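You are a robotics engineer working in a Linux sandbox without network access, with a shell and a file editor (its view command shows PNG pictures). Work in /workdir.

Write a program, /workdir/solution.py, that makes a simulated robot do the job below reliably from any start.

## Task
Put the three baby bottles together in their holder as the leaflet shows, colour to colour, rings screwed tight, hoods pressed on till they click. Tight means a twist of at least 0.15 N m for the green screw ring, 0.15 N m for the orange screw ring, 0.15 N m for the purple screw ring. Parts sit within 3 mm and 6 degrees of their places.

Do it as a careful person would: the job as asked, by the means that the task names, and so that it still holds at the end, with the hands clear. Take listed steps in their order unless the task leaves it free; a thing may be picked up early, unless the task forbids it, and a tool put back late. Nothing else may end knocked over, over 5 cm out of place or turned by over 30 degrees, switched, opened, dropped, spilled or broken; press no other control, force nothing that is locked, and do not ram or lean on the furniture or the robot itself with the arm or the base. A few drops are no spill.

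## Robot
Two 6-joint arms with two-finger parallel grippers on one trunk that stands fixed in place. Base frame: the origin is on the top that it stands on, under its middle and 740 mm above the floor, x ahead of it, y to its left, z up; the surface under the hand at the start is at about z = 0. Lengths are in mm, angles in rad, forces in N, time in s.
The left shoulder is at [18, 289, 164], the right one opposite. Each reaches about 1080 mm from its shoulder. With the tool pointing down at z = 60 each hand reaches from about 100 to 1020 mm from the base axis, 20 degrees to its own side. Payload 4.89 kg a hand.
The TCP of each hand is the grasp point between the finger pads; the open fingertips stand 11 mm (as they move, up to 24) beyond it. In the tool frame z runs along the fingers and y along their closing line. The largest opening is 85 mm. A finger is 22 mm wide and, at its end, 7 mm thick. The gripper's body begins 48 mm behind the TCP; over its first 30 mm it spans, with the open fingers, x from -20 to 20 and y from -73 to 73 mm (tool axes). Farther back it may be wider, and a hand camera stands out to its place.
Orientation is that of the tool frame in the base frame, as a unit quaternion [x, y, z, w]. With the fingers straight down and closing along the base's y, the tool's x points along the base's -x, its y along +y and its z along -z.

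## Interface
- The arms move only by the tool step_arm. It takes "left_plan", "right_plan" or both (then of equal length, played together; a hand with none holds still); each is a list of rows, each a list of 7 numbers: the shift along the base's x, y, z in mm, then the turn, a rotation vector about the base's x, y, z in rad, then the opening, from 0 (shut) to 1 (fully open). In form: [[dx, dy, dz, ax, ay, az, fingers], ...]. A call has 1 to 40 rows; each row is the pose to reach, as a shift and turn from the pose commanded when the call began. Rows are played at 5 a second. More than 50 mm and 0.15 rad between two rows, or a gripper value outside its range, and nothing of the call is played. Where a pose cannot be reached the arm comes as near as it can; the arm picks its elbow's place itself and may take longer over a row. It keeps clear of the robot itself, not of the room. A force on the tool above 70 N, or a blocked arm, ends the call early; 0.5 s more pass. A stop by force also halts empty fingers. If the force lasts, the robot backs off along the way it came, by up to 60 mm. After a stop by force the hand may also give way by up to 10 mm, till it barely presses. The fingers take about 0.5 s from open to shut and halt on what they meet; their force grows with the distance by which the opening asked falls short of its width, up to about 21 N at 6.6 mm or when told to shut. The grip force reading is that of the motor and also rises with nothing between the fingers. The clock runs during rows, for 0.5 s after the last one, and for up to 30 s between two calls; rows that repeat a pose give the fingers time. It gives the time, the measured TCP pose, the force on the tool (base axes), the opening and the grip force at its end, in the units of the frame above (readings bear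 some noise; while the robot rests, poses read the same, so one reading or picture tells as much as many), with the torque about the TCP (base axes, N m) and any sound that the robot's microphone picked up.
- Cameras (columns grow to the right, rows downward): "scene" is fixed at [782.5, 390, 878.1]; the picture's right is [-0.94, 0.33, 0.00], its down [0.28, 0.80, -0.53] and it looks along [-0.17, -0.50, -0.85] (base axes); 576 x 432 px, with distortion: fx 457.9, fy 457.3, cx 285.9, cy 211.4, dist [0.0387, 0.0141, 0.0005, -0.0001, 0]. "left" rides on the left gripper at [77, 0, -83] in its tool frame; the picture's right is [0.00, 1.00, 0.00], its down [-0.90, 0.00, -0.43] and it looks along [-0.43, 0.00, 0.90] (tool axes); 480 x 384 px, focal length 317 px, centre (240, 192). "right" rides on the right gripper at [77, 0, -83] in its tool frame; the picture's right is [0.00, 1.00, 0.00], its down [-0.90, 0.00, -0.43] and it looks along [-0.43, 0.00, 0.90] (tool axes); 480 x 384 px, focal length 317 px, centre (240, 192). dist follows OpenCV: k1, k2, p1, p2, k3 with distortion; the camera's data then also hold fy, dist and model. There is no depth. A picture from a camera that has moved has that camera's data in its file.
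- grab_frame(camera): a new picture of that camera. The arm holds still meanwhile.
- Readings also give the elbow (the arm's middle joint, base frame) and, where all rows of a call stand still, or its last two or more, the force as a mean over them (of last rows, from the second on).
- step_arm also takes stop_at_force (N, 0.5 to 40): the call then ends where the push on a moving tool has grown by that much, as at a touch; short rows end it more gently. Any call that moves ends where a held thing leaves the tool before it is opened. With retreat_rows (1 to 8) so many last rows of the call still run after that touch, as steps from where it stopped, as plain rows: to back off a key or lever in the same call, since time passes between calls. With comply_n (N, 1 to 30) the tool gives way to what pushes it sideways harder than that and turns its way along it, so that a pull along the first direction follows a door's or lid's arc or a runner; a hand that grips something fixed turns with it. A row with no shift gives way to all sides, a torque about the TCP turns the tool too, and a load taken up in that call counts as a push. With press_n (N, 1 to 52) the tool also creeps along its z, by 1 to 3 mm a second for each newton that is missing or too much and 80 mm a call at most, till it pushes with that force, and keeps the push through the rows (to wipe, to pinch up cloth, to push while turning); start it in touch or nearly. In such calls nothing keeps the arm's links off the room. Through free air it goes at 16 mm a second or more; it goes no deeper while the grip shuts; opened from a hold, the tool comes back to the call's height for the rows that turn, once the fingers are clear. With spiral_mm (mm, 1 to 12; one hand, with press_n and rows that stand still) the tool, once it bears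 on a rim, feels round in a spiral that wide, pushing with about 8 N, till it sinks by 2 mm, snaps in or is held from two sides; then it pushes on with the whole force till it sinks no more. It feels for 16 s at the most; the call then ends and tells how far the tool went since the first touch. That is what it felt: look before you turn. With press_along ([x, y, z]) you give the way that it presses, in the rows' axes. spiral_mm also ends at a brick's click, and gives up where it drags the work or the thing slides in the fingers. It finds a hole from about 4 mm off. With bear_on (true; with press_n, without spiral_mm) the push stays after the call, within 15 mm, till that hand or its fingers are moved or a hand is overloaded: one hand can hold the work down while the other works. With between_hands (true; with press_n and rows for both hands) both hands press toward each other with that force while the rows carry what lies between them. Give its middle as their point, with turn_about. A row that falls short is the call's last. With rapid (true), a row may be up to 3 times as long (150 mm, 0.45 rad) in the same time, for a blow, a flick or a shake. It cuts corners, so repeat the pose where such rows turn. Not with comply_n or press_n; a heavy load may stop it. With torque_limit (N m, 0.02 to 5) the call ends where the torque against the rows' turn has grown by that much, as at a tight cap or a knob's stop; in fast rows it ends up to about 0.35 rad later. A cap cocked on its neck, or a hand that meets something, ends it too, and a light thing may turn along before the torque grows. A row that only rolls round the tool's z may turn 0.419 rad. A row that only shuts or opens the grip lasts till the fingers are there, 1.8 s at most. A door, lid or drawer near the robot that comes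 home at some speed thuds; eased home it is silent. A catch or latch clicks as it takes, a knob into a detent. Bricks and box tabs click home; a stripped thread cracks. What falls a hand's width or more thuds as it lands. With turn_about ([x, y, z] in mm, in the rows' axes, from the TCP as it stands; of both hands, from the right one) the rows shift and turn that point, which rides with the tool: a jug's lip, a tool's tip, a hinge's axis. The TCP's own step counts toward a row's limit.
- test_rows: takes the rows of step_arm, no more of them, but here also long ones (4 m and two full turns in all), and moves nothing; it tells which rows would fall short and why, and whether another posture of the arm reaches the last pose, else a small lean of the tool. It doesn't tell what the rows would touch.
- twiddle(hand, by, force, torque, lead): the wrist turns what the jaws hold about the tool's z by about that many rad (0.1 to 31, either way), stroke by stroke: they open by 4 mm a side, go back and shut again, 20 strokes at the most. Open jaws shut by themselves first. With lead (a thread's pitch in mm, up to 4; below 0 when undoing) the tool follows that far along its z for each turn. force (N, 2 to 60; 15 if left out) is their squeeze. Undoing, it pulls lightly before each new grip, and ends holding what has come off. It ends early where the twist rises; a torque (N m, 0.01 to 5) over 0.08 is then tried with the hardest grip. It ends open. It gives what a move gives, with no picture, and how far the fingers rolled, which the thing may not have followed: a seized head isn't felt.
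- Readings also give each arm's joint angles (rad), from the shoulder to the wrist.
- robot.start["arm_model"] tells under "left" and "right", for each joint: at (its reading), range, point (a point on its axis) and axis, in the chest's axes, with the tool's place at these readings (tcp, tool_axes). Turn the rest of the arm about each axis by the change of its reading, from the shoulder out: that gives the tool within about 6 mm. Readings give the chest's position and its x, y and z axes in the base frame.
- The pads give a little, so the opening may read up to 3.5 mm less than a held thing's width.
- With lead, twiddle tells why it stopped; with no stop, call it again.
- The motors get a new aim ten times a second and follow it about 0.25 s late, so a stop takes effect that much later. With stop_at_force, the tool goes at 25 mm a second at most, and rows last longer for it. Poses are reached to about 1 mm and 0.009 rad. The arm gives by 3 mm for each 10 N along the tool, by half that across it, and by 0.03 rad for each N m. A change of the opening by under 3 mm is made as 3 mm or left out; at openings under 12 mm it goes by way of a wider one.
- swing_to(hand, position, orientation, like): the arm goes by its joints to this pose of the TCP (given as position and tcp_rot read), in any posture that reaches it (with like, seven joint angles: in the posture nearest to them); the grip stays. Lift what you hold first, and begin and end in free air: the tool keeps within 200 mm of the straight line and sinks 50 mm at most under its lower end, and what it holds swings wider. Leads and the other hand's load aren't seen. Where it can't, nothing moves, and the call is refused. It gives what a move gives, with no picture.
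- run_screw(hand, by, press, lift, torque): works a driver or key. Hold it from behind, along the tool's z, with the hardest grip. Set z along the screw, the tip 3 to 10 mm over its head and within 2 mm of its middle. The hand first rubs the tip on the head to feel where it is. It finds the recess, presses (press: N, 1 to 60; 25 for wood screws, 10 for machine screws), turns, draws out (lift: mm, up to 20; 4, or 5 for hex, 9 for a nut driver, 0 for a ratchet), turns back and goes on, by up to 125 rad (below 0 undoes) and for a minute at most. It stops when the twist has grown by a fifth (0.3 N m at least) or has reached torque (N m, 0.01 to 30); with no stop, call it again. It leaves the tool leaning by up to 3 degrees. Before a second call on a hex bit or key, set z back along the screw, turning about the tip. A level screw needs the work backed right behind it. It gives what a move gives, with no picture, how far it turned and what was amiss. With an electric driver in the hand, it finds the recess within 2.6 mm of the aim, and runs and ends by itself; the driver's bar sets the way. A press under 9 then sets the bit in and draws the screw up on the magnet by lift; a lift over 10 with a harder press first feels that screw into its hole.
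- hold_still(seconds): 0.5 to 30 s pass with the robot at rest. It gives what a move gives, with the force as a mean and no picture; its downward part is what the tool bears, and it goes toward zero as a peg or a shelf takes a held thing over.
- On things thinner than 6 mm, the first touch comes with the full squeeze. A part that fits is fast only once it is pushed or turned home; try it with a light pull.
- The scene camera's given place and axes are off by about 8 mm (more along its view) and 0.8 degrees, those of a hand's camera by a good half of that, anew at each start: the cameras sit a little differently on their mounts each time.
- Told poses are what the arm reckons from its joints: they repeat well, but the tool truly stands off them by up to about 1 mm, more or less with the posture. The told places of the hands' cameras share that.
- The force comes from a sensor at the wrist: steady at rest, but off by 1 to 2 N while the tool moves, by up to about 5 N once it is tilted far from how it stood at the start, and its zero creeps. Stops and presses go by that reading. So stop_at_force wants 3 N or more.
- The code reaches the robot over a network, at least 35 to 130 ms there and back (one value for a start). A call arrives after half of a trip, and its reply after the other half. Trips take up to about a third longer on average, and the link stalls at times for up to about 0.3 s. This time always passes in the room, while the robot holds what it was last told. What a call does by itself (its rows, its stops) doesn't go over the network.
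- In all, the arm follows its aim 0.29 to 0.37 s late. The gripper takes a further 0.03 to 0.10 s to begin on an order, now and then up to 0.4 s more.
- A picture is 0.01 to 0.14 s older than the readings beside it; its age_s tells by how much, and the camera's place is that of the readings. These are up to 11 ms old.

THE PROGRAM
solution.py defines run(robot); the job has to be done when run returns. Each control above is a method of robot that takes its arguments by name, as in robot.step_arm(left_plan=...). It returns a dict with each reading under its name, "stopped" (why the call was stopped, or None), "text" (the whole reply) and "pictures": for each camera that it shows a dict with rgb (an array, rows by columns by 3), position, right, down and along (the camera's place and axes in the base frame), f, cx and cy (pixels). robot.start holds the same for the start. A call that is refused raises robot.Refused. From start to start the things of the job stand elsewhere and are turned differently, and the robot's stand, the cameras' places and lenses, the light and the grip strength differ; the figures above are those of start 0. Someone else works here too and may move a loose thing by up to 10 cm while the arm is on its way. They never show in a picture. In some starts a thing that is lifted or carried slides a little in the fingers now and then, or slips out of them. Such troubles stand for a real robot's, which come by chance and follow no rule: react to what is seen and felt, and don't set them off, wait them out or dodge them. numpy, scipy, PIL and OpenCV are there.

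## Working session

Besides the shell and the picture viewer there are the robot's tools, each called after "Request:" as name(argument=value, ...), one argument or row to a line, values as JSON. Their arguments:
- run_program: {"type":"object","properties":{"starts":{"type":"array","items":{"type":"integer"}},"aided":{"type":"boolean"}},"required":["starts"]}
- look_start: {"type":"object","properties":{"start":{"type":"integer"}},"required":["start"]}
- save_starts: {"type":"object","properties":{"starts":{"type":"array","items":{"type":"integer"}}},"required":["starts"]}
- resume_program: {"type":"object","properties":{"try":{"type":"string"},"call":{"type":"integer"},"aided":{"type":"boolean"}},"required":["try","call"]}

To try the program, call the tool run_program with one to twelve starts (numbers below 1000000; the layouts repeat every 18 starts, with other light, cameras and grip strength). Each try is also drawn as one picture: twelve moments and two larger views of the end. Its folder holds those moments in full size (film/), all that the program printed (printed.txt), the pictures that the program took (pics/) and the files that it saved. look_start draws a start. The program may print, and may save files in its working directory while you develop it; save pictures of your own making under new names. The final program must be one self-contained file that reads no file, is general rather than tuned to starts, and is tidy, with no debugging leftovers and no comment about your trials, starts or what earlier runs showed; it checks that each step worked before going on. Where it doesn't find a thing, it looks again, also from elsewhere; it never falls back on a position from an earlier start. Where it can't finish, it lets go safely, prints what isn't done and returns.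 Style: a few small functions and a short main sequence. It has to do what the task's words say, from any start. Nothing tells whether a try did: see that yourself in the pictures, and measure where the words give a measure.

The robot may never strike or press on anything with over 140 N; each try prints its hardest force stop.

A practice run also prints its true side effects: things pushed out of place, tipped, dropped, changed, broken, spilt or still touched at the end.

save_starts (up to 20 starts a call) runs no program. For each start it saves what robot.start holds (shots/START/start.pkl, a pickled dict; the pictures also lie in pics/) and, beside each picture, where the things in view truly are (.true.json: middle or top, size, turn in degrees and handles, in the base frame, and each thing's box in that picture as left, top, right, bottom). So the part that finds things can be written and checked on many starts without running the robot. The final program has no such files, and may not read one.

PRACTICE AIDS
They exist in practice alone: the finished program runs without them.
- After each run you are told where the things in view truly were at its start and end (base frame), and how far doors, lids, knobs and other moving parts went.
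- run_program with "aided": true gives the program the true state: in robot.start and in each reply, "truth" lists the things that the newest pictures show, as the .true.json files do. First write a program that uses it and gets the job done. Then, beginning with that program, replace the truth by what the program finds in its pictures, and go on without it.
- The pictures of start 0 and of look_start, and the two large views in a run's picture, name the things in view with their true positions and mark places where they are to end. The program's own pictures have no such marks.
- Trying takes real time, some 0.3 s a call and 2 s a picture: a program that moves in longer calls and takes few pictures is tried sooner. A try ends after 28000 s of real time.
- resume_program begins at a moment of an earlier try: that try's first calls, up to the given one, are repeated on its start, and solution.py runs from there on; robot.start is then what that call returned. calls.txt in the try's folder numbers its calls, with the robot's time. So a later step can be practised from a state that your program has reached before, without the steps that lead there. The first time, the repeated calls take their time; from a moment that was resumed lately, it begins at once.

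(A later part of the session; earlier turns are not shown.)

```bash
cd /workdir; ls; ls dev dev/src runs; wc -l dev/src/*; cat dev/build.sh; cat dev/wrap.py; cat dev/ed.py
```

```text
dev
pics
runs
shots
solution.py
start0
tmp
dev:
__pycache__
build.sh
data.py
ed.py
kin.py
lib.py
rep.py
sol.py
spy.py
src
u.py
vis0.py
wrap.py

dev/src:
a_geometry.py
b_arm.py
c_vision.py
d_find.py
e_plan.py
f_hand.py
g_table.py
h_cell.py
i_job.py

runs:
002_start1
003_start1
004_start1
005_start1
006_start1
007_start1
008_start1
009_start1
010_start1
011_start1
012_start1
013_start1
014_start18
014_start19
014_start20
014_start21
014_start22
014_start23
014_start24
014_start25
014_start26
015_start27
015_start30
015_start34
016_start1
017_start1
018_start1
018_start18
018_start20
018_start27
019_start1
019_start18
019_start20
019_start21
019_start23
019_start27
020_start1
020_start18
020_start21
020_start27
  213 dev/src/a_geometry.py
   84 dev/src/b_arm.py
  135 dev/src/c_vision.py
  157 dev/src/d_find.py
  108 dev/src/e_plan.py
   81 dev/src/f_hand.py
   96 dev/src/g_table.py
   98 dev/src/h_cell.py
  245 dev/src/i_job.py
 1217 total
#!/bin/bash
cat /workdir/dev/src/[a-z]_*.py > /workdir/dev/sol.py
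import sys, traceback; sys.path.insert(0,'/workdir/dev')
import numpy as np, shutil, pickle, contextlib, time
np.set_printoptions(precision=1,suppress=True,linewidth=200)
import sol, spy
def run(robot):
    shutil.copy('/workdir/dev/sol.py','sol_used.py')
    r=spy.Spy(robot); f=open('dev.pkl','wb')
    def dev(**kw):
        pickle.dump(dict(kw,n=r.n),f); f.flush()
    sol.DEV=dev
    with open('dev.txt','w',buffering=1) as out, contextlib.redirect_stdout(out):
        try: sol.run(r)
        except Exception: traceback.print_exc(file=out)
    lines=open('dev.txt').read().split('\n')
    print('\n'.join([l for l in lines if l.startswith('TROUBLE')][:8]+lines[-2:]),'cpu',round(time.process_time()))
def sub(f,a,b,n=1):
    import glob
    f,=glob.glob(f'/workdir/dev/src/{f}*.py'); s=open(f).read(); assert s.count(a)==n,(f,a,s.count(a)); open(f,'w').write(s.replace(a,b))
```

```bash
cd /workdir; cat dev/src/a_geometry.py dev/src/b_arm.py
```

```text
"""Puts three baby bottles together in their holder.

Every part is a solid of revolution. Its outline serves both to find it in the
pictures of the hand cameras and to plan moves that keep clear of it.
Lengths are in mm, angles in rad, forces in N, twists in N m.
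"""
import collections
import contextlib
import functools
import itertools

import cv2
import numpy as np
from scipy.spatial.transform import Rotation

X, Y, Z = np.eye(3)
COLOURS = ("green", "orange", "purple")


class Trouble(Exception):
    """A step did not go as planned."""


# ---------------------------------------------------------------- geometry

def unit(v):
    return v / np.linalg.norm(v, axis=-1, keepdims=True)


def turn(rotation_vector):
    return Rotation.from_rotvec(rotation_vector).as_matrix()


def turn_between(start, end):
    return Rotation.from_matrix(end @ np.swapaxes(start, -1, -2)).as_rotvec()


def tool_axes(yaw, lean=0.0):
    """Fingers down and tipped by `lean` toward `yaw`, the way that the camera looks."""
    return turn(np.multiply.outer(yaw, Z)) @ turn(-lean * Y) @ np.diag([-1.0, 1.0, -1.0])


def axes_along(axis):
    """A frame with z along `axis` and y level."""
    return turn(np.arctan2(axis[1], axis[0]) * Z) @ turn(np.arccos(np.clip(axis[2], -1, 1)) * Y)


def level_grid(reach, step):
    line = np.arange(-reach, reach + step / 2, step)
    return np.array([(x, y, 0.0) for x in line for y in line])


def circle(radius, step):
    return np.linspace(0, 2 * np.pi, int(2 * np.pi * radius / step) + 1, endpoint=False)


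class Shape:
    """An outline in the x-z plane, swept round z or, with half_width, along y."""
    CELL, BORDER = 0.5, 100.0

    def __init__(self, outline, creases=(), half_width=None):
        self.outline, self.creases, self.half_width = np.array(outline, float), creases, half_width
        self.radius, self.height = np.abs(self.outline).max(0)
        self.size = np.linalg.norm([self.radius, half_width or 0, self.height / 2])
        sections = [self.outline] if half_width else [self.outline, self.outline * [-1, 1]]
        self.corner = self.outline.min(0) - self.BORDER
        cells = ((self.outline.max(0) + self.BORDER - self.corner) / self.CELL).astype(int)
        solid = np.zeros(cells[::-1], np.uint8)
        for section in sections:
            cv2.fillPoly(solid, [np.int32((section - self.corner) / self.CELL * 8)], 1, shift=3)
        outside, inside = (cv2.distanceTransform(m, cv2.DIST_L2, 0) for m in (1 - solid, solid))
        self.field = (outside - np.maximum(inside - 1, 0)) * self.CELL
        self.skin = self.surface(9.0)

    def distance(self, points):
        x, y, z = np.moveaxis(points, -1, 0)
        across = x if self.half_width else np.hypot(x, y)
        row, column = (np.clip((value - low) / self.CELL + 0.5, 0, n - 1).astype(int) for value, low, n
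                       in zip((z, across), self.corner[::-1], self.field.shape))
        flat = self.field[row, column]
        if not self.half_width:
            return flat
        beyond = np.abs(y) - self.half_width
        return np.where(beyond > 0, np.hypot(beyond, np.maximum(flat, 0)), flat)

    def surface(self, step):
        """Points on the swept outline."""
        points = []
        for a, b in zip(self.outline, self.outline[1:]):
            for r, z in np.linspace(a, b, int(np.linalg.norm(b - a) / step) + 1, endpoint=False):
                if self.half_width:
                    points += [(r, y, z) for y in np.arange(-self.half_width, self.half_width, step)]
                else:
                    points += [(r * np.cos(angle), r * np.sin(angle), z) for angle in circle(r, step)]
        return np.array(points)

    def contour(self, eye, step):
        """Points of the rims and creases that face `eye`, and the ways that lead off the solid."""
        run = np.diff(self.outline, axis=0)
        normal = unit(run[:, ::-1] * [1, -1])
        far, bearing = np.hypot(*eye[:2]), np.arctan2(eye[1], eye[0])
        rows = []
        for i, (r, z) in enumerate(self.outline[:-1]):
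            angle = circle(r, step)
            if i:
                before, after = (n[0] * (far * np.cos(angle - bearing) - r) + n[1] * (eye[2] - z) > 0
                                 for n in normal[i - 1:i + 1])
                shown = before | after if i in self.creases else before != after
                rows += [(a, r, z, *(normal[i - 1] + normal[i]), 0, 1, 0) for a in angle[shown]]
            touch = r * normal[i, 0] - normal[i, 1] * (eye[2] - z)
            if abs(touch) < abs(normal[i, 0]) * far:
                count = int(np.linalg.norm(run[i]) / step) + 1
                aside = np.arccos(touch / normal[i, 0] / far)
                rows += [(bearing + side * aside, *(self.outline[i] + run[i] * (k + 0.5) / count),
                          *normal[i], run[i, 0], 0, run[i, 1]) for k in range(count) for side in (1, -1)]
        angle, r, z, out_r, out_z, *tangent = np.array(rows).T
        spin = Rotation.from_rotvec(np.outer(angle, Z))
        points = spin.apply(np.column_stack([r, 0 * r, z]))
        outward = spin.apply(np.column_stack([out_r, 0 * r, out_z]))
        return points, off_edge(points, spin.apply(np.column_stack(tangent)), outward, eye)


class Board(Shape):
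    """A leaning sheet on a stand; the first side of its outline is the sheet."""

    def contour(self, eye, step):
        foot, top = (np.array([x, 0, z]) for x, z in self.outline[:2])
        half = self.half_width * Y
        corners = np.array([foot - half, foot + half, top + half, top - half])
        sides = np.roll(corners, -1, 0) - corners
        along = np.arange(0.05, 0.96, step / 100)[:, None, None]
        points = (corners + along * sides).reshape(-1, 3)
        return points, off_edge(points, np.tile(sides, (len(along), 1)), points - corners.mean(0), eye)


def off_edge(points, tangents, outward, eye):
    """Directions across an edge and across the line of sight, on the side of `outward`."""
    across = unit(np.cross(tangents, eye - points))
    return across * np.where((across * outward).sum(1, keepdims=True) < 0, -1, 1)


SHAPES = {
    "bottle": Shape([(0, 0), (24.9, 0), (27, 3), (27, 70), (27, 81), (27, 82.5), (18.9, 95), (18.75, 110),
                     (15.75, 110), (15.75, 94), (0, 94)], creases=(3, 7, 8)),
    "band": Shape([(27, 70), (27.1, 70), (27.1, 81), (27, 81), (27, 70)]),
    "vent": Shape([(0, 0), (3.4, 0), (4.6, 2), (5, 47), (15.2, 62), (15.2, 69.5), (18.4, 69.7), (18.4, 74),
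                   (15, 74), (14, 71.5), (0, 71.5)], creases=(7,)),
    "teat": Shape([(0, 0), (13, 0), (13.4, 2.2), (18.4, 2.3), (18.4, 5), (13.9, 5), (14, 15.6), (11.4, 23),
                   (5.4, 29), (5, 41), (4, 43.7), (0, 44)], creases=(4,)),
    "ring": Shape([(20.3, 18.6), (20.3, 0), (24.5, 0), (24.5, 16), (21.2, 16), (21.2, 22), (14.2, 22),
                   (14.2, 18.6), (20.3, 18.6)], creases=(3, 5, 6)),
    "hood": Shape([(0, 44), (14, 44), (20, 35), (21.5, 0), (24.6, 0), (24.7, 16), (23.6, 26), (22.1, 35.3),
                   (19.8, 41.3), (15.1, 46), (0, 46)], creases=(9,)),
    "socket": Shape([(27.55, 0), (31.9, 0), (31.9, 26), (27.55, 26), (27.55, 0)], creases=(1, 2, 3)),
    "plate": Shape([(-125, 0), (125, 0), (125, 12), (-125, 12)], half_width=56),
    "leaflet": Board([(75, 0), (-75, 259), (-78, 257), (68, 3), (-113, 3), (-113, 0)], half_width=211),
    "ribs": Shape([(72, 0), (-42, 197), (-112, 0)], half_width=128),
}


class Thing:
    """A shape at a place: `origin` is the middle of its foot and the columns of `axes` are its x, y, z."""

    def __init__(self, kind, colour, origin=0 * Z, axes=np.eye(3)):
        self.kind, self.colour, self.shape = kind, colour, SHAPES[kind]
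        self.origin, self.axes = np.array(origin, float), axes

    def at(self, origin, axes=None):
        return Thing(self.kind, self.colour, origin, self.axes if axes is None else axes)

    @property
    def middle(self):
        return self.world(self.shape.height / 2 * Z)

    @property
    def paint(self):
        return {"bottle": "white", "leaflet": "white", "vent": "blue", "teat": "amber"}.get(self.kind, self.colour)

    @property
    def tilt(self):
        return np.arccos(np.clip(unit(self.axes[:, 2])[2], -1, 1))

    @property
    def top(self):
        return self.world(self.shape.height * Z)

    @property
    def pieces(self):
        """The thing, paint by paint."""
        return [self, Thing("band", self.colour, self.origin, self.axes)] if self.kind == "bottle" else [self]

    def world(self, points):
        return points @ self.axes.T + self.origin

    def local(self, points):
        return (points - self.origin) @ np.linalg.inv(self.axes).T

    def distance(self, points):
        return self.shape.distance(self.local(points))


def displaced(things, pivot, shift, warp=np.eye(3)):
    """The things turned as one body about `pivot`, then shifted."""
    return [t.at(pivot + shift + warp @ (t.origin - pivot), warp @ t.axes) for t in things]


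def clearance(points, things, limit=90.0):
    """Each point's distance from the nearest of the things, up to `limit`."""
    nearest = np.full(points.shape[:-1], limit)
    for thing in things:
        near = ((points - thing.middle) ** 2).sum(-1) < (thing.shape.size + limit) ** 2
        nearest[near] = np.minimum(nearest[near], thing.distance(points[near]))
    return nearest


# ---------------------------------------------------------------- arm and gripper

SIDE = {"left": 1, "right": -1}
JOINT_LOW = np.array([-2.9, -1.5, 0.25, -1.1, 0.35, -3.0])
JOINT_HIGH = np.array([2.9, 1.9, 2.82, 4.7, 2.8, 3.0])
CAMERA = np.array([77.0, 0.0, -83.0])
UPPER_ARM, FOREARM, WRIST_OFFSET, WRIST, TOOL = 425.0, 392.0, 134.0, 100.0, 242.0


def base_of(hand):
    return np.array([60.0, 420.0 * SIDE[hand], 164.0])


def heading(angle):
    return np.stack([np.cos(angle), np.sin(angle), 0 * angle], -1)


def forward(hand, joints):
    """TCP, tool axes and links (start, end, radius) for joint angles, also for many at once."""
    side = SIDE[hand]
    q = np.moveaxis(joints, -1, 0)[..., None]
    ahead = heading(-side * q[0, ..., 0])
    inward = -side * np.cross(Z, ahead)
    shoulder = base_of(hand) + 0 * ahead
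    elbow = shoulder + UPPER_ARM * (np.sin(q[1]) * ahead + np.cos(q[1]) * Z)
    wrist = elbow + FOREARM * (np.sin(q[1] + q[2]) * ahead + np.cos(q[1] + q[2]) * Z)
    pitch = q[1] + q[2] - q[3]
    link = np.cos(pitch) * ahead - np.sin(pitch) * Z
    knuckle = wrist + WRIST_OFFSET * inward
    flange = knuckle + WRIST * link
    z = np.cos(q[4]) * inward - side * np.sin(q[4]) * np.cross(inward, link)
    x = -np.cos(q[5]) * link + side * np.sin(q[5]) * np.cross(z, link)
    links = [(shoulder, shoulder + 158 * inward, 60), (shoulder + 138 * inward, elbow + 138 * inward, 52),
             (elbow + 150 * inward, elbow, 60), (elbow, wrist, 44), (wrist - 20 * inward, knuckle, 44),
             (knuckle - 30 * link, flange, 44), (flange - 30 * z, flange + 125 * z, 42)]
    return flange + TOOL * z, np.stack([x, np.cross(z, x), z], -1), links


def inverse(hand, tcp, axes):
    """Joint angles for tool poses, with the elbow up; nan where a pose is out of reach."""
    side, x, z = SIDE[hand], axes[..., 0], axes[..., 2]
    flange = tcp - TOOL * z - base_of(hand)
    with np.errstate(invalid="ignore"):
        swing = np.arctan2(flange[..., 1], flange[..., 0]) + side * np.arcsin(
            WRIST_OFFSET / np.hypot(flange[..., 0], flange[..., 1]))
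        ahead = heading(swing)
        left = np.cross(Z, ahead)
        link = unit(np.cross(z, left))
        wrist = flange - WRIST * link
        out, up = (wrist * ahead).sum(-1), wrist[..., 2]
        elbow = np.arccos((out ** 2 + up ** 2 - UPPER_ARM ** 2 - FOREARM ** 2) / (2 * UPPER_ARM * FOREARM))
        lift = np.arctan2(out, up) - np.arctan2(FOREARM * np.sin(elbow), UPPER_ARM + FOREARM * np.cos(elbow))
        pitch = (lift + elbow + np.arctan2(link[..., 2], (link * ahead).sum(-1)) + 1.3) % (2 * np.pi) - 1.3
        roll = side * np.arctan2((x * np.cross(z, link)).sum(-1), -(x * link).sum(-1))
        return np.stack([-side * swing, lift, elbow, pitch, np.arccos(-side * (z * left).sum(-1)), roll], -1)


def within_limits(joints):
    return np.all((joints > JOINT_LOW) & (joints < JOINT_HIGH), -1)


def fingertip(gap):
    """How far the fingertips stand beyond the TCP."""
    return np.sqrt(57.15 ** 2 - (gap / 2 - 5.7) ** 2) - 32.95


def gripper_boxes(gap):
    """The gripper and its camera as boxes (low corner, high corner) in the tool frame."""
    tip, half = fingertip(gap), gap / 2
    finger = np.array([[(-11, half, tip - 6), (11, half + 7.5, tip)],
                       [(-11, half, tip - 38), (11, half + 13, tip - 6)],
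                       [(-15, half, tip - 58), (15, half + 33, tip - 36)],
                       [(-19, 0, -110), (19, 73, -47)]])
    body = [[(-56, -30, -130), (38, 30, -76)], [(38, -25, -120), (102, 25, -72)]]
    return np.concatenate([finger, np.sort(finger * [1, -1, 1], axis=1), body])


def box_points(low, high):
    """Points on the faces of a box, the denser the smaller it is."""
    step = 6 + np.median(high - low) / 6
    grid = np.array(list(itertools.product(*(np.linspace(a, b, int((b - a) / step) + 2) for a, b in zip(low, high)))))
    return grid[((grid == low) | (grid == high)).any(1)]
```

```bash
cd /workdir; cat dev/src/c_vision.py
```

```text
# ---------------------------------------------------------------- pictures

# Each paint is a stretch in log(red / green), log(blue / green), taken from the table's colour, and a width.
PAINTS = {"green": ((-0.42, -0.08), (-0.8, -0.45), 0.09), "orange": ((0.22, -0.25), (0.5, -0.7), 0.07),
          "purple": ((0.05, 0.6), (0.3, 1.0), 0.1), "blue": ((-0.36, 0.44), (-0.55, 0.58), 0.06),
          "white": ((-0.12, 0.2), (-0.2, 0.32), 0.05), "amber": ((0.0, -0.1), (0.06, -0.22), 0.03),
          "wood": ((-0.02, 0.04), (0.04, -0.02), 0.03)}


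def sample(image, pixels):
    flat = pixels.reshape(-1, 2).astype(np.float32)
    rows = np.pad(flat, ((0, -len(flat) % 512 + 512), (0, 0))).reshape(-1, 512, 2)
    values = cv2.remap(image, rows, None, cv2.INTER_LINEAR).reshape(-1, *image.shape[2:])
    return values[:len(flat)].reshape(pixels.shape[:-1] + image.shape[2:])


def blur(image, sigma):
    return cv2.GaussianBlur(image, (0, 0), sigma)


def chroma(rgb):
    logs = np.log(blur(rgb.astype(np.float32), 0.7) + 8)
    return logs[..., ::2] - logs[..., 1:2]


def table_chroma(pictures):
    """The commonest wood-like colour on the top just ahead of the robot."""
    points, values = level_grid(200, 5) + 280 * X, []
    for picture in pictures:
        seen = (points - picture["position"]) @ np.column_stack([picture[k] for k in ("right", "down", "along")])
        pixels = picture["f"] * seen[:, :2] / np.maximum(seen[:, 2:], 1) + [picture["cx"], picture["cy"]]
        values.append(sample(chroma(picture["rgb"]), pixels))
    values, wood = np.concatenate(values), np.array([0.21, -0.34])
    for width in (0.15, 0.1, 0.07, 0.05, 0.04):
        wood = np.median(values[np.linalg.norm(values - wood, axis=1) < width], 0)
    return wood


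def paint_maps(rgb, wood):
    """For each paint, how likely each pixel is to show it."""
    values, odds = chroma(rgb) - wood, {}
    for name, (start, end, width) in PAINTS.items():
        run, offset = np.subtract(end, start), values - start
        offset -= np.clip(offset @ run / (run @ run), 0, 1)[..., None] * run
        odds[name] = (1 + (offset ** 2).sum(-1) / width ** 2) ** -3
    total = sum(odds.values())
    return {name: (value / total).astype(np.float32) for name, value in odds.items()}


def grain_map(lab):
    """The direction of the edge at each pixel as a doubled angle, weighted by its strength."""
    dx, dy = (cv2.Sobel(lab, cv2.CV_32F, *order, scale=1 / 8) for order in ((1, 0), (0, 1)))
    xx, xy, yy = (blur((a * b).sum(-1), 0.8) for a, b in ((dx, dx), (dx, dy), (dy, dy)))
    return np.dstack([xx - yy, 2 * xy]) / (xx + yy + 2.0)[..., None]


class View:
    """A picture of a hand's camera, less the robot. `mount` corrects the told place and is shared by the camera's views."""

    def __init__(self, picture, tcp, axes, gap, links, mount, wood):
        self.mount, self.focal = mount, picture["f"]
        self.centre = np.array([picture["cx"], picture["cy"]]) - 0.5
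        self.told_eye = np.array(picture["position"])
        self.told_axes = np.column_stack([picture[k] for k in ("right", "down", "along")])
        self.lab = blur(cv2.cvtColor(picture["rgb"].astype(np.float32) / 255, cv2.COLOR_RGB2Lab), 0.7)
        self.paint, self.grain = paint_maps(picture["rgb"], wood), grain_map(self.lab)
        self.free = self.beside_fingers(tcp, axes, gap)
        for start, end, radius in links:
            points = np.linspace(start, end, 40)
            for depth, pixel in zip((points - self.eye) @ self.told_axes[:, 2], self.project(points)):
                if depth > 150:
                    cv2.circle(self.free, np.int32(pixel), int(self.focal * radius / depth), 0, -1)

    @property
    def eye(self):
        return self.told_eye + self.told_axes @ self.mount[:3]

    def project(self, points):
        seen = (points - self.eye) @ (self.told_axes @ turn(self.mount[3:] / 200))
        return self.centre + self.focal * seen[..., :2] / np.maximum(seen[..., 2:], 1.0)

    def beside_fingers(self, tcp, axes, gap):
        """1 where neither a finger nor the picture's edge is near."""
        fingers = np.zeros(self.lab.shape[:2], np.uint8)
        for low, high in gripper_boxes(gap)[:8]:
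            corners = np.array(list(itertools.product(*zip(low, high)))) @ axes.T + tcp
            cv2.fillConvexPoly(fingers, cv2.convexHull(np.int32(self.project(corners))), 1)
        dark = (self.lab[..., 0] < 50) & (np.hypot(self.lab[..., 1], self.lab[..., 2]) < 12)
        fingers |= cv2.dilate(fingers, np.ones((41, 41))) & cv2.morphologyEx(
            np.uint8(dark), cv2.MORPH_OPEN, np.ones((5, 5)))
        return np.pad(1 - cv2.dilate(fingers, np.ones((7, 7)))[3:-3, 3:-3], 3).astype(np.float32)

    def contour(self, thing, others=()):
        """The thing's unhidden contour: points in its frame, ways off it, and which lie on its silhouette."""
        step = max(np.linalg.norm(self.eye - thing.middle) / self.focal * 2.5, 1.5)
        points, across = thing.shape.contour(thing.local(self.eye), step)
        sight = unit(thing.local(self.eye) - points)[:, None] * np.arange(1, 2 * thing.shape.size, 1.5)[:, None]
        shown = thing.shape.distance(points[:, None] + sight).min(1) > -0.4
        beside = (points + 1.5 * across)[:, None]
        outer = thing.shape.distance(np.concatenate([beside + sight, beside - sight], 1)).min(1) > 0
        shown &= self.reaches(thing.world(points), others)
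        return points[shown], across[shown], outer[shown]

    def reaches(self, points, things):
        """Whether the lines of sight to the points miss all the things."""
        sight, free = unit(self.eye - points), np.ones(len(points), bool)
        for thing in things:
            along = ((thing.middle - points) * sight).sum(1, keepdims=True)
            near = np.linalg.norm(points + along * sight - thing.middle, axis=1) < thing.shape.size
            steps = np.maximum(along[near] + np.linspace(-1, 1, 60) * thing.shape.size, 2.0)
            free[near] &= thing.distance(points[near, None] + steps[..., None] * sight[near, None]).min(1) > 0
        return free

    def shows(self, thing, others):
        """Whether most of the thing is in plain sight."""
        points = thing.world(thing.shape.skin[::3])
        in_picture = sample(self.free, self.project(points))
        return in_picture.mean() > 0.75 and (in_picture * self.reaches(points, others)).mean() > 0.75

    def pixels(self, thing, points, across):
        """Contour points in the picture, with their outward normals there."""
        pixels = self.project(thing.world(points))
        along = unit(np.cross(across, points - thing.local(self.eye)))
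        normals = unit(self.project(thing.world(points + 0.1 * along)) - pixels)[:, ::-1] * [1, -1]
        outward = self.project(thing.world(points + 0.1 * across)) - pixels
        return pixels, normals * np.sign((normals * outward).sum(1, keepdims=True))

    def unexplained(self, things):
        """1 where the picture shows neither fingers nor any of the things."""
        free = self.free.copy()
        for thing in things:
            cv2.fillConvexPoly(free, cv2.convexHull(np.int32(self.project(thing.world(thing.shape.skin)))), 0)
        return free
```

```bash
cd /workdir; cat dev/src/d_find.py
```

```text
# ---------------------------------------------------------------- finding things

REST_TILTS = {"bottle": (0, 90, 180), "vent": (79, 180), "teat": (0, 110), "ring": (0, 90, 180),
              "hood": (0, 90, 180)}
ON_TABLE = (20, 20, 0.01, 0.01, 0.01, 20)


def support(views, body, others, shifts=np.zeros((1, 3)), margin=2.0):
    """How well edges and colours bear out the body's things at each shift: 0 not at all, 1 wholly."""
    total, count = np.zeros(len(shifts)), np.full(len(shifts), 15.0)
    for view, thing in itertools.product(views, body):
        if not sample(view.free, view.project(thing.world(thing.shape.skin))).any():
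            continue
        points, across, outer = view.contour(thing, [t for t in (*others, *body) if t is not thing])
        normals = view.pixels(thing, points, across)[1]
        pixels = view.project(thing.world(points) + shifts[:, None])
        doubled = np.column_stack([normals[:, 0] ** 2 - normals[:, 1] ** 2, 2 * normals.prod(1)])
        edge = (sample(view.grain, pixels) * doubled).sum(-1)
        inside, outside = (sample(view.paint[thing.paint], pixels + way * margin * normals) for way in (-1, 1))
        seen = sample(view.free, pixels)
        total += (seen * (edge + inside - outer * outside)).sum(1) / 2
        count += seen.sum(1)
    return total / count


def edge_matches(view, thing, others, reach):
    """For each contour point, the picture's edge within `reach` pixels: (points, pixels, normals, weights)."""
    points, across, outer = view.contour(thing, others)
    pixels, normals = view.pixels(thing, points, across)
    offsets = np.arange(-reach - 1, reach + 1.01, 0.5)
    line, normal = pixels[:, None] + normals[:, None] * offsets[:, None], normals[:, None]
    lab = sum(sample(view.lab, line + k * normal[..., ::-1] * [1, -1]) for k in (-1, 0, 1)) / 3
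    slope = np.linalg.norm(lab[:, 2:] - lab[:, :-2], axis=-1)
    before, here, after = slope[:, :-2], slope[:, 1:-1], slope[:, 2:]
    inside, outside = (sample(view.paint[thing.paint], line[:, 2:-2] + way * 1.5 * normal) for way in (-1, 1))
    peak = (here > before) & (here >= after) & (here > 1.2)
    peak &= (outer[:, None] & (inside > outside + 0.25)) | ((reach < 2.5) & (inside > 0.25))
    best = np.arange(len(points)), np.argmax(peak * np.sqrt(here) * np.exp(-(offsets[2:-2] / reach) ** 2), 1)
    offset = offsets[2:-2][best[1]] + ((after - before) / np.maximum(2 * here - before - after, 1e-6))[best] / 4
    weights = peak[best] * np.minimum(here[best] / 4, 1) * (sample(view.free, line).min(1) > 0.5)
    return points, pixels + normals * offset[:, None], normals, weights


def robust_step(residuals, x, scale):
    """One Gauss-Newton step with Cauchy weights; the unknowns are in units of their prior spread."""
    r = residuals(x)
    slopes = np.column_stack([(residuals(x + 0.001 * e) - r) / 0.001 for e in np.eye(len(x))])
    step = 0 * x
    for _ in range(12):
        weighted = slopes.T / (1 + ((r + slopes @ step) / scale) ** 2)
        step = -np.linalg.solve(weighted @ slopes + np.eye(len(x)), weighted @ r + x)
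    return x + step


def refine(views, things, others, spread, frame=np.eye(3), reaches=(5, 3, 2, 1.5, 1.5), mount_spread=0.0):
    """Moves the things as one body till their contours lie on the edges in the views.

    `spread` is how far they may be off: shifts along and turns about the axes of `frame` (mm, degrees), and
    perhaps a squeeze along its y (per cent). With `mount_spread` the views' camera is corrected as well.
    """
    spread = np.pad(spread, (0, 7 - len(spread)))
    pivot, mount = np.mean([t.middle for t in things], 0), views[0].mount
    first_mount = mount.copy()

    def moved(x):
        change = x[:7] * spread
        mount[:] = first_mount + mount_spread * x[7:]
        warp = frame @ turn(np.radians(change[3:6])) @ np.diag([1, 1 + change[6] / 100, 1]) @ frame.T
        return displaced(things, pivot, frame @ change[:3], warp)

    def residuals(x):
        now = moved(x)
        return np.concatenate([weights * ((view.project(now[i].world(points)) - pixels) * normals).sum(1)
                               for view, i, (points, pixels, normals, weights) in matches])

    x = np.zeros(13)
    for reach in reaches:
        body = moved(x)
        matches = [(view, i, edge_matches(view, t, [*others, *body[:i], *body[i + 1:]], reach))
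                   for view in views for i, t in enumerate(body)]
        x = robust_step(residuals, x, reach / 4)
    return moved(x)


def footprint(thing, cell):
    """A filter that answers to the thing as seen from above, against a bare rim round it."""
    side = 2 * int(thing.shape.size / cell) + 9
    plan = (thing.world(thing.shape.skin) - thing.middle)[:, :2] / cell + side / 2
    hits = np.uint8(np.histogram2d(*plan.T, bins=side, range=[(0, side)] * 2)[0] > 0)
    inside = cv2.morphologyEx(hits, cv2.MORPH_CLOSE, np.ones((3, 3)))
    rim = cv2.dilate(inside, np.ones((7, 7))) - cv2.dilate(inside, np.ones((3, 3)))
    return inside / inside.sum() - rim / rim.sum()


def likely_spots(views, things, known, count):
    """Places where the views agree that something like one of the things shows and is not yet accounted for."""
    points = level_grid(600, 5) + [400, 0, things[0].middle[2]]
    total, seen = 0.0, 1.0
    for view in views:
        free, pixels = view.unexplained(known), view.project(points)
        total, seen = total + sample(view.paint[things[0].paint] * free, pixels), seen + sample(free, pixels)
    share = (total / seen).reshape(241, 241)
    heat = np.max([cv2.filter2D(share, -1, footprint(t, 5)) for t in things], 0).ravel() * on_table(points)
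    spots = []
    while len(spots) < count and heat.max() > 0.06:
        spots.append(points[heat.argmax()])
        heat[np.linalg.norm(points - spots[-1], axis=1) < things[0].shape.size] = 0
    return spots


def on_table(points):
    return (points[..., 0] > 0) & (points[..., 0] < 760) & (np.abs(points[..., 1]) < 540)


def turnings(body, step):
    """The body turned about its first thing's upright, in steps of so many degrees."""
    return [displaced(body, body[0].origin, 0, turn(np.radians(yaw) * Z)) for yaw in range(0, 360, step)]


def restings(part):
    """The part on the table in each way that it can rest there, as bodies."""
    bodies, (r, z) = [], part.shape.outline.T
    for tilt in REST_TILTS[part.kind]:
        axes = turn(np.radians(tilt) * Y)
        lowest = (z * axes[2, 2] - r * abs(axes[2, 0])).min()
        bodies += turnings([part.at(-lowest * Z, axes)], 15 if tilt % 180 else 360)
    return bodies


def search(views, bodies, known, spot, reach=20, step=4):
    """Of the bodies, shifted to within `reach` of the spot, the one that the views bear out best, and how well."""
    near = sorted((v for v in views if sample(v.free, v.project(spot))), key=lambda v: np.linalg.norm(v.eye - spot))
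    shifts, tries, best = level_grid(reach, step), [], (0.0, None)
    for body in bodies if near else []:
        body = displaced(body, spot, (spot - body[0].middle) * [1, 1, 0])
        scores = support(near[:3], body, known, shifts, step / 2)
        tries.append((scores.max(), displaced(body, spot, shifts[scores.argmax()])))
    for _, body in sorted(tries, key=lambda t: -t[0])[:3]:
        body = refine(near[:6], body, known, ON_TABLE, reaches=(step * 1.5, 3, 2))
        if on_table(body[0].middle) and clearance(body[0].world(body[0].shape.skin), known).min() > -8:
            best = max(best, (support(near[:6], body, known)[0], body), key=lambda t: t[0])
    return best


def search_all(views, bodies, known, count, **grid):
    """Searches the likeliest spots; gives (support, body), the best first."""
    spots = likely_spots(views, [body[0] for body in bodies], known, count)
    found = [search(views, bodies, known, spot, **grid) for spot in spots]
    return sorted((f for f in found if f[1]), key=lambda f: -f[0])


def band_colour(views, bottle, known):
    band = bottle.world(27.2 * heading(np.arange(0, 6.28, 0.1)) + 75.5 * Z)
    seen = [(view, view.project(band[view.reaches(band, [*known, bottle])])) for view in views]
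    return max(COLOURS, key=lambda c: sum(sample(view.paint[c] * view.free, pixels).sum() for view, pixels in seen))
```

```bash
cd /workdir; cat dev/src/e_plan.py dev/src/f_hand.py dev/src/g_table.py
```

```text
# ---------------------------------------------------------------- planning

Grip = collections.namedtuple("Grip", "lowest overlap opened closed width")
# lowest: height of the pads' lowest corner on the part; overlap: how far the tips reach past its axis.
GRIPS = {"bottle": Grip(58, 13, 66, 0, 53), "vent": Grip(60.5, 7, 47, 0, 36), "teat": Grip(6.5, 5, 42, 22, 24),
         "ring": Grip(2.5, 7, 58, 0, 48), "hood": Grip(6, 7, 58, 43, 46)}
LEANS = np.radians([0, 15, -15, 30, -30, 45, -45, 60, -60, 75, -75])
SPINS = np.radians(np.arange(0, 360, 7.5))
ARM_MARGIN, ROOMY, LIFT = 6.0, 7.0, 65.0
FOLDED = np.array([0.0, -0.6, 1.5, 0.9, np.pi / 2, 0.0])
STANDS = [(np.array([60.0, 420.0 * side, 0.0]), np.array([60.0, 420.0 * side, 164.0]), 75) for side in (1, -1)]
MAST = (np.array([-20.0, 0.0, 0.0]), np.array([-20.0, 0.0, 900.0]), 65)


def grip_poses(part, lean, spins=SPINS):
    """TCPs and tool axes that hold the part at this lean from its axis, for each spin round it."""
    grip = GRIPS[part.kind]
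    axes = part.axes @ tool_axes(spins, lean)
    contact = part.world((grip.lowest + 11 * abs(np.sin(lean)) + grip.overlap * abs(np.cos(lean))) * Z)
    return contact - (fingertip(grip.width) - grip.overlap) * axes[..., 2], axes


def capsule_distance(points, start, end, radius):
    offset, run = points - start[..., None, :], (end - start)[..., None, :]
    along = np.clip((offset * run).sum(-1) / (run * run).sum(-1), 0, 1)
    return np.linalg.norm(offset - along[..., None] * run, axis=-1) - radius


class Space:
    """What one arm must keep clear of, with its fingers `gap` apart and perhaps a load in the tool frame."""

    def __init__(self, hand, things, other_arm, gap, load=None):
        self.hand, self.things, self.capsules = hand, things, [*other_arm, MAST]
        self.tool = np.vstack([box_points(*box) for box in gripper_boxes(gap)]
                              + ([load.world(load.shape.skin)] if load else []))

    def room(self, joints):
        """The least clearance in each posture; -inf outside the joints' limits."""
        room, legal = np.full(len(joints), -np.inf), within_limits(joints)
        if not legal.any():
            return room
        tcp, axes, links = forward(self.hand, joints[legal])
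        points, radii = [tcp[:, None] + self.tool @ axes.transpose(0, 2, 1)], [np.zeros(len(self.tool))]
        for start, end, radius in links[::-1]:
            count = int(np.linalg.norm(end[0] - start[0]) / 25) + 2
            points.append(np.linspace(start, end, count, axis=1))
            radii.append(np.full(count, radius + ARM_MARGIN))
        hand_end = sum(len(r) for r in radii[:3])
        points, radii = np.concatenate(points, 1), np.concatenate(radii)
        free = np.minimum(clearance(points, self.things), points[..., 2] + 4)
        within_table = np.minimum(620 - np.abs(points[..., 1]), points[..., 0] + 250)
        free = np.minimum(free, np.maximum(points[..., 2] - 320, within_table))
        for capsule in self.capsules:
            free = np.minimum(free, capsule_distance(points, *capsule) - 20)
        for capsule in [*STANDS, *links[:2]]:
            free[:, :hand_end] = np.minimum(free[:, :hand_end], capsule_distance(points[:, :hand_end], *capsule) - 10)
        room[legal] = (free - radii).min(1)
        return room

    def room_at(self, tcp, axes, offsets=(0,)):
        """The least clearance of each tool pose when it is shifted by the offsets."""
        return np.min([self.room(inverse(self.hand, tcp + offset, axes)) for offset in offsets], 0)

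    def ease(self, tcp, axes, offsets):
        """Rates tool poses: roomy, upright, closing level and near the arm is best; -inf if too tight."""
        room, joints = self.room_at(tcp, axes, offsets), inverse(self.hand, tcp, axes)
        strain = (2 * np.arccos(np.clip(-axes[:, 2, 2], -1, 1)) ** 2 + 8 * np.abs(axes[:, 2, 1])
                  + 0.1 * np.abs(joints[:, 5]) + np.linalg.norm(tcp - base_of(self.hand), axis=1) / 400)
        return np.where(room > -3, np.minimum(room, ROOMY) - strain, -np.inf)

    def route(self, start, goal):
        """Postures from start to goal: low and straight if that is free, else lifted, swung or folded."""
        def lifted(joints, height):
            tcp, axes, _ = forward(self.hand, joints)
            return list(inverse(self.hand, np.linspace(tcp, tcp + max(height - tcp[2], 0) * Z, 6), axes))

        def folded(joints):
            return np.array([joints[0], *FOLDED[1:5], joints[5]])

        wanted = min(15.0, self.room(np.array([start, goal])).min() - 1)
        best = min(-3.0, wanted - 2), None
        for way, height in itertools.product(("straight", "swung", "folded"), (0, 150, 200, 240, 280, 330, 390, 450)):
            up, down = lifted(start, height), lifted(goal, height)[::-1]
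            corners = np.array(up + [folded(up[-1]), folded(down[0])] * (way == "folded") + down)
            if within_limits(corners[1:]).all():
                path = joint_steps(self.hand, corners, way == "straight")
                best = max(best, (self.room(path).min(), path), key=lambda option: option[0])
            if best[0] >= wanted:
                break
        if best[1] is None:
            raise Trouble(f"no free way for the {self.hand} arm")
        return best[1]


def joint_steps(hand, corners, straight=False):
    """Postures along the corners, so close together that each is one row of a move."""
    counts = (np.abs(np.diff(corners, axis=0)).max(1) / 0.005).astype(int) + 2
    tcp, axes, _ = forward(hand, np.vstack(list(map(np.linspace, corners, corners[1:], counts))))
    if straight:
        ends = forward(hand, np.array(corners))[0]
        tcp = np.vstack(list(map(np.linspace, ends, ends[1:], counts)))
    fine = inverse(hand, tcp, axes)
    strides = [np.linalg.norm(np.diff(tcp, axis=0), axis=1) / 38, np.abs(np.diff(fine, axis=0)).max(1) / 0.14,
               np.linalg.norm(turn_between(axes[:-1], axes[1:]), axis=1) / 0.12]
    rows = np.cumsum(np.minimum(np.nanmax(strides, 0), 1))
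    return fine[1:][np.searchsorted(rows, np.linspace(0, rows[-1], int(rows[-1]) + 2)[1:])]


# ---------------------------------------------------------------- one arm

class Hand:
    """One arm with its gripper and camera. Moves start from the measured pose, so errors do not add up."""

    def __init__(self, robot, name, readings):
        self.robot, self.name, self.readings = robot, name, readings
        self.opening, self.load = 85.0, None
        self.mount, self.wood = np.zeros(6), None
        self.parked = np.array([self.joints[0], *FOLDED[1:]])

    def read(self, quantity):
        return np.array(self.readings[f"{self.name}_{quantity}"], float)

    tcp = property(lambda self: self.read("position"))
    axes = property(lambda self: Rotation.from_quat(self.read("tcp_rot")).as_matrix())
    gap = property(lambda self: float(self.read("finger_gap")))
    joints = property(lambda self: inverse(self.name, self.tcp, self.axes))

    @property
    def holding(self):
        return -1.5 < self.gap - GRIPS[self.load.kind].width < 4

    @property
    def held(self):
        """The load, in the base frame."""
        return displaced([self.load], 0 * Z, self.tcp, self.axes)[0]

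    def step(self, shifts, turns, **options):
        """One call of step_arm; tells whether it ran to its end."""
        rows = [[*map(float, shift), *map(float, rotation), self.opening / 85] for shift, rotation in zip(shifts, turns)]
        reply = self.robot.step_arm(**{f"{self.name}_plan": rows}, **options)
        self.readings.update(reply)
        return not reply["stopped"]

    def follow(self, path):
        """Goes through the postures of a planned route."""
        for part in np.array_split(path, len(path) // 20 + 1):
            tcp, axes, _ = forward(self.name, part)
            if not self.step(tcp - self.tcp, turn_between(self.axes, axes)):
                raise Trouble(self.readings["stopped"])
        if np.linalg.norm(self.tcp - tcp[-1]) > 40:
            raise Trouble(f"the {self.name} arm fell short")

    def slide(self, tcp, axes=None, stride=30.0, **options):
        """Goes in a straight line; tells whether it got there without a stop."""
        shift, rotation = tcp - self.tcp, turn_between(self.axes, self.axes if axes is None else axes)
        count = min(int(max(np.linalg.norm(shift) / stride, np.linalg.norm(rotation) / 0.12)) + 1, 40)
        shares = np.arange(1, count + 1)[:, None] / count
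        return self.step(shares * shift, shares * rotation, **options)

    def carry(self, part):
        """Takes note that the part, where it now is, rides with the tool."""
        self.load = part.at(self.axes.T @ (part.origin - self.tcp), self.axes.T @ part.axes)

    def aim(self, goal, like):
        """The tool pose, turned like `like`, that brings the load to the goal."""
        axes = Rotation.align_vectors(goal.axes[:, 2], like @ self.load.axes[:, 2])[0].as_matrix() @ like
        return goal.origin - axes @ self.load.origin, axes

    def grip(self, opening):
        self.opening = opening
        self.step([0 * Z], [0 * Z])

    def roll(self, angle, stride, **options):
        """Turns about the upright where the hand stands."""
        count = int(abs(angle) / stride) + 1
        return self.step(np.zeros((count, 3)), np.outer(np.arange(1, count + 1) / count * angle, Z), **options)

    def press(self, force, **options):
        self.step(np.zeros((6, 3)), np.zeros((6, 3)), press_n=force, **options)

    def picture(self):
        links = [link for name in SIDE for link in forward(name, np.delete(self.readings[f"{name}_joint angles"], 2))[2][:4]]
        picture = self.robot.grab_frame(camera=self.name)["pictures"][self.name]
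        return picture, self.tcp, self.axes, self.gap, [*links, *STANDS, MAST]

    def look(self):
        return View(*self.picture(), self.mount, self.wood)


# ---------------------------------------------------------------- the table as the robot knows it

STEPS = ("bottle", "vent", "teat", "ring", "hood")
SEAT = {"bottle": 12.0, "vent": 52.0, "teat": 124.0, "ring": 110.5, "hood": 127.0}
LET_GO = {"bottle": 12.0, "vent": 62.5, "teat": 124.0, "ring": 117.0, "hood": 127.5}
ENTRY = {"bottle": 36.0, "vent": 70.0, "teat": 14.0, "ring": 58.0, "hood": 50.0}
SURE = {"bottle": 0.45, "vent": 0.45, "teat": 0.27, "ring": 0.5, "hood": 0.5}
SOCKET_PITCH = 84.0


class Table:
    """The leaflet, the holder with what has been put into it, and the loose parts."""

    def __init__(self):
        self.fixed, self.loose, self.trace = [], [], 400 * X
        self.holder = [Thing("socket", colour, (SOCKET_PITCH * place, 0, 12))
                       for colour, place in (("orange", 0), ("green", -1), ("purple", 1))]

    def things(self, but=()):
        plate = Thing("plate", None, self.holder[0].origin * [1, 1, 0], self.holder[0].axes)
        return [t for t in (*self.fixed, plate, *self.holder, *self.loose) if t not in but]

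    def stack(self, colour):
        return [t for t in self.holder if t.colour == colour]

    def place_for(self, kind, colour, heights=LET_GO):
        """The part as it is to stand on top of that colour's stack."""
        return Thing(kind, colour, [*self.stack(colour)[-1].top[:2], heights[kind]])

    def open_colours(self, kind):
        return [c for c in COLOURS if kind not in [t.kind for t in self.stack(c)]]

    def missing(self):
        """The parts that are neither in the holder nor known to be on the table."""
        lacking = [Thing(kind, None if kind in ("vent", "teat") else colour)
                   for kind in STEPS for colour in self.open_colours(kind)]
        for part in self.loose:
            lacking.remove(next(t for t in lacking if (t.kind, t.colour) == (part.kind, part.colour)))
        return lacking

    def find_leaflet(self, views):
        found = search_all(views, turnings([Thing("leaflet", None)], 6), [], 2, reach=192, step=12)
        if not found or found[0][0] < 0.35:
            raise Trouble("the leaflet's stand is not to be seen")
        board = found[0][1][0]
        self.fixed = [board, Thing("ribs", None, board.origin, board.axes)]

    def find_holder(self, views):
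        found = search_all(views, turnings(self.holder, 6), self.fixed, 2, reach=16)
        if not found or found[0][0] < 0.35:
            raise Trouble("the holder is not to be seen")
        self.holder = found[0][1]

    def follow_holder(self, views, held=()):
        """Renews the holder's place; tells whether it is still about where it was."""
        others = [*self.fixed, *self.loose, *held]
        holder = refine(views, self.holder, others, (4, 4, 0.01, 0.01, 0.01, 2), reaches=(8, 5, 3, 2, 1.5))
        score = support(views, holder, others)[0]
        print("  holder", holder[0].origin - self.holder[0].origin, round(score, 2))  # DEV
        if score > 0.3:
            self.holder = holder
        return score > 0.3

    def find_parts(self, views):
        """Adds those of the missing parts that the views show."""
        for paint in dict.fromkeys(t.paint for t in self.missing()):
            kinds = {t.kind: t for t in self.missing() if t.paint == paint}
            bodies = [body for part in kinds.values() for body in restings(part)]
            for score, (part,) in search_all(views, bodies, self.things(), 5, reach=8 + bodies[0][0].shape.size // 3):
                if part.kind == "bottle":
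                    part.colour = band_colour(views, part, self.things())
                wanted = any((t.kind, t.colour) == (part.kind, part.colour) for t in self.missing())
                apart = clearance(part.world(part.shape.skin), self.loose).min() > -6
                if score > SURE[part.kind] and wanted and apart:
                    print("  found", part.kind, part.colour, part.middle, np.degrees(part.tilt).round(), round(score, 2))  # DEV
                    self.loose.append(part)

    def review(self, views):
        """Renews the places of the loose parts in sight, and forgets those that are no longer there."""
        for part in list(self.loose):
            others = self.things(but=[part])
            showing = [view for view in views if view.shows(part, others)]
            if not showing:
                continue
            score, found = search(showing, [[part]], others, part.middle, reach=8, step=2)
            if score < 1.4 * SURE[part.kind]:
                score, found = search(showing, [[part], *restings(part)], others, part.middle, reach=9, step=3)
            if score > 0.8 * SURE[part.kind]:
                part.origin, part.axes = found[0].origin, found[0].axes
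            else:
                print("  gone", part.kind, part.colour, part.middle, round(score, 2))  # DEV
                self.loose.remove(part)
                self.trace = part.middle
        self.find_parts(views)
```

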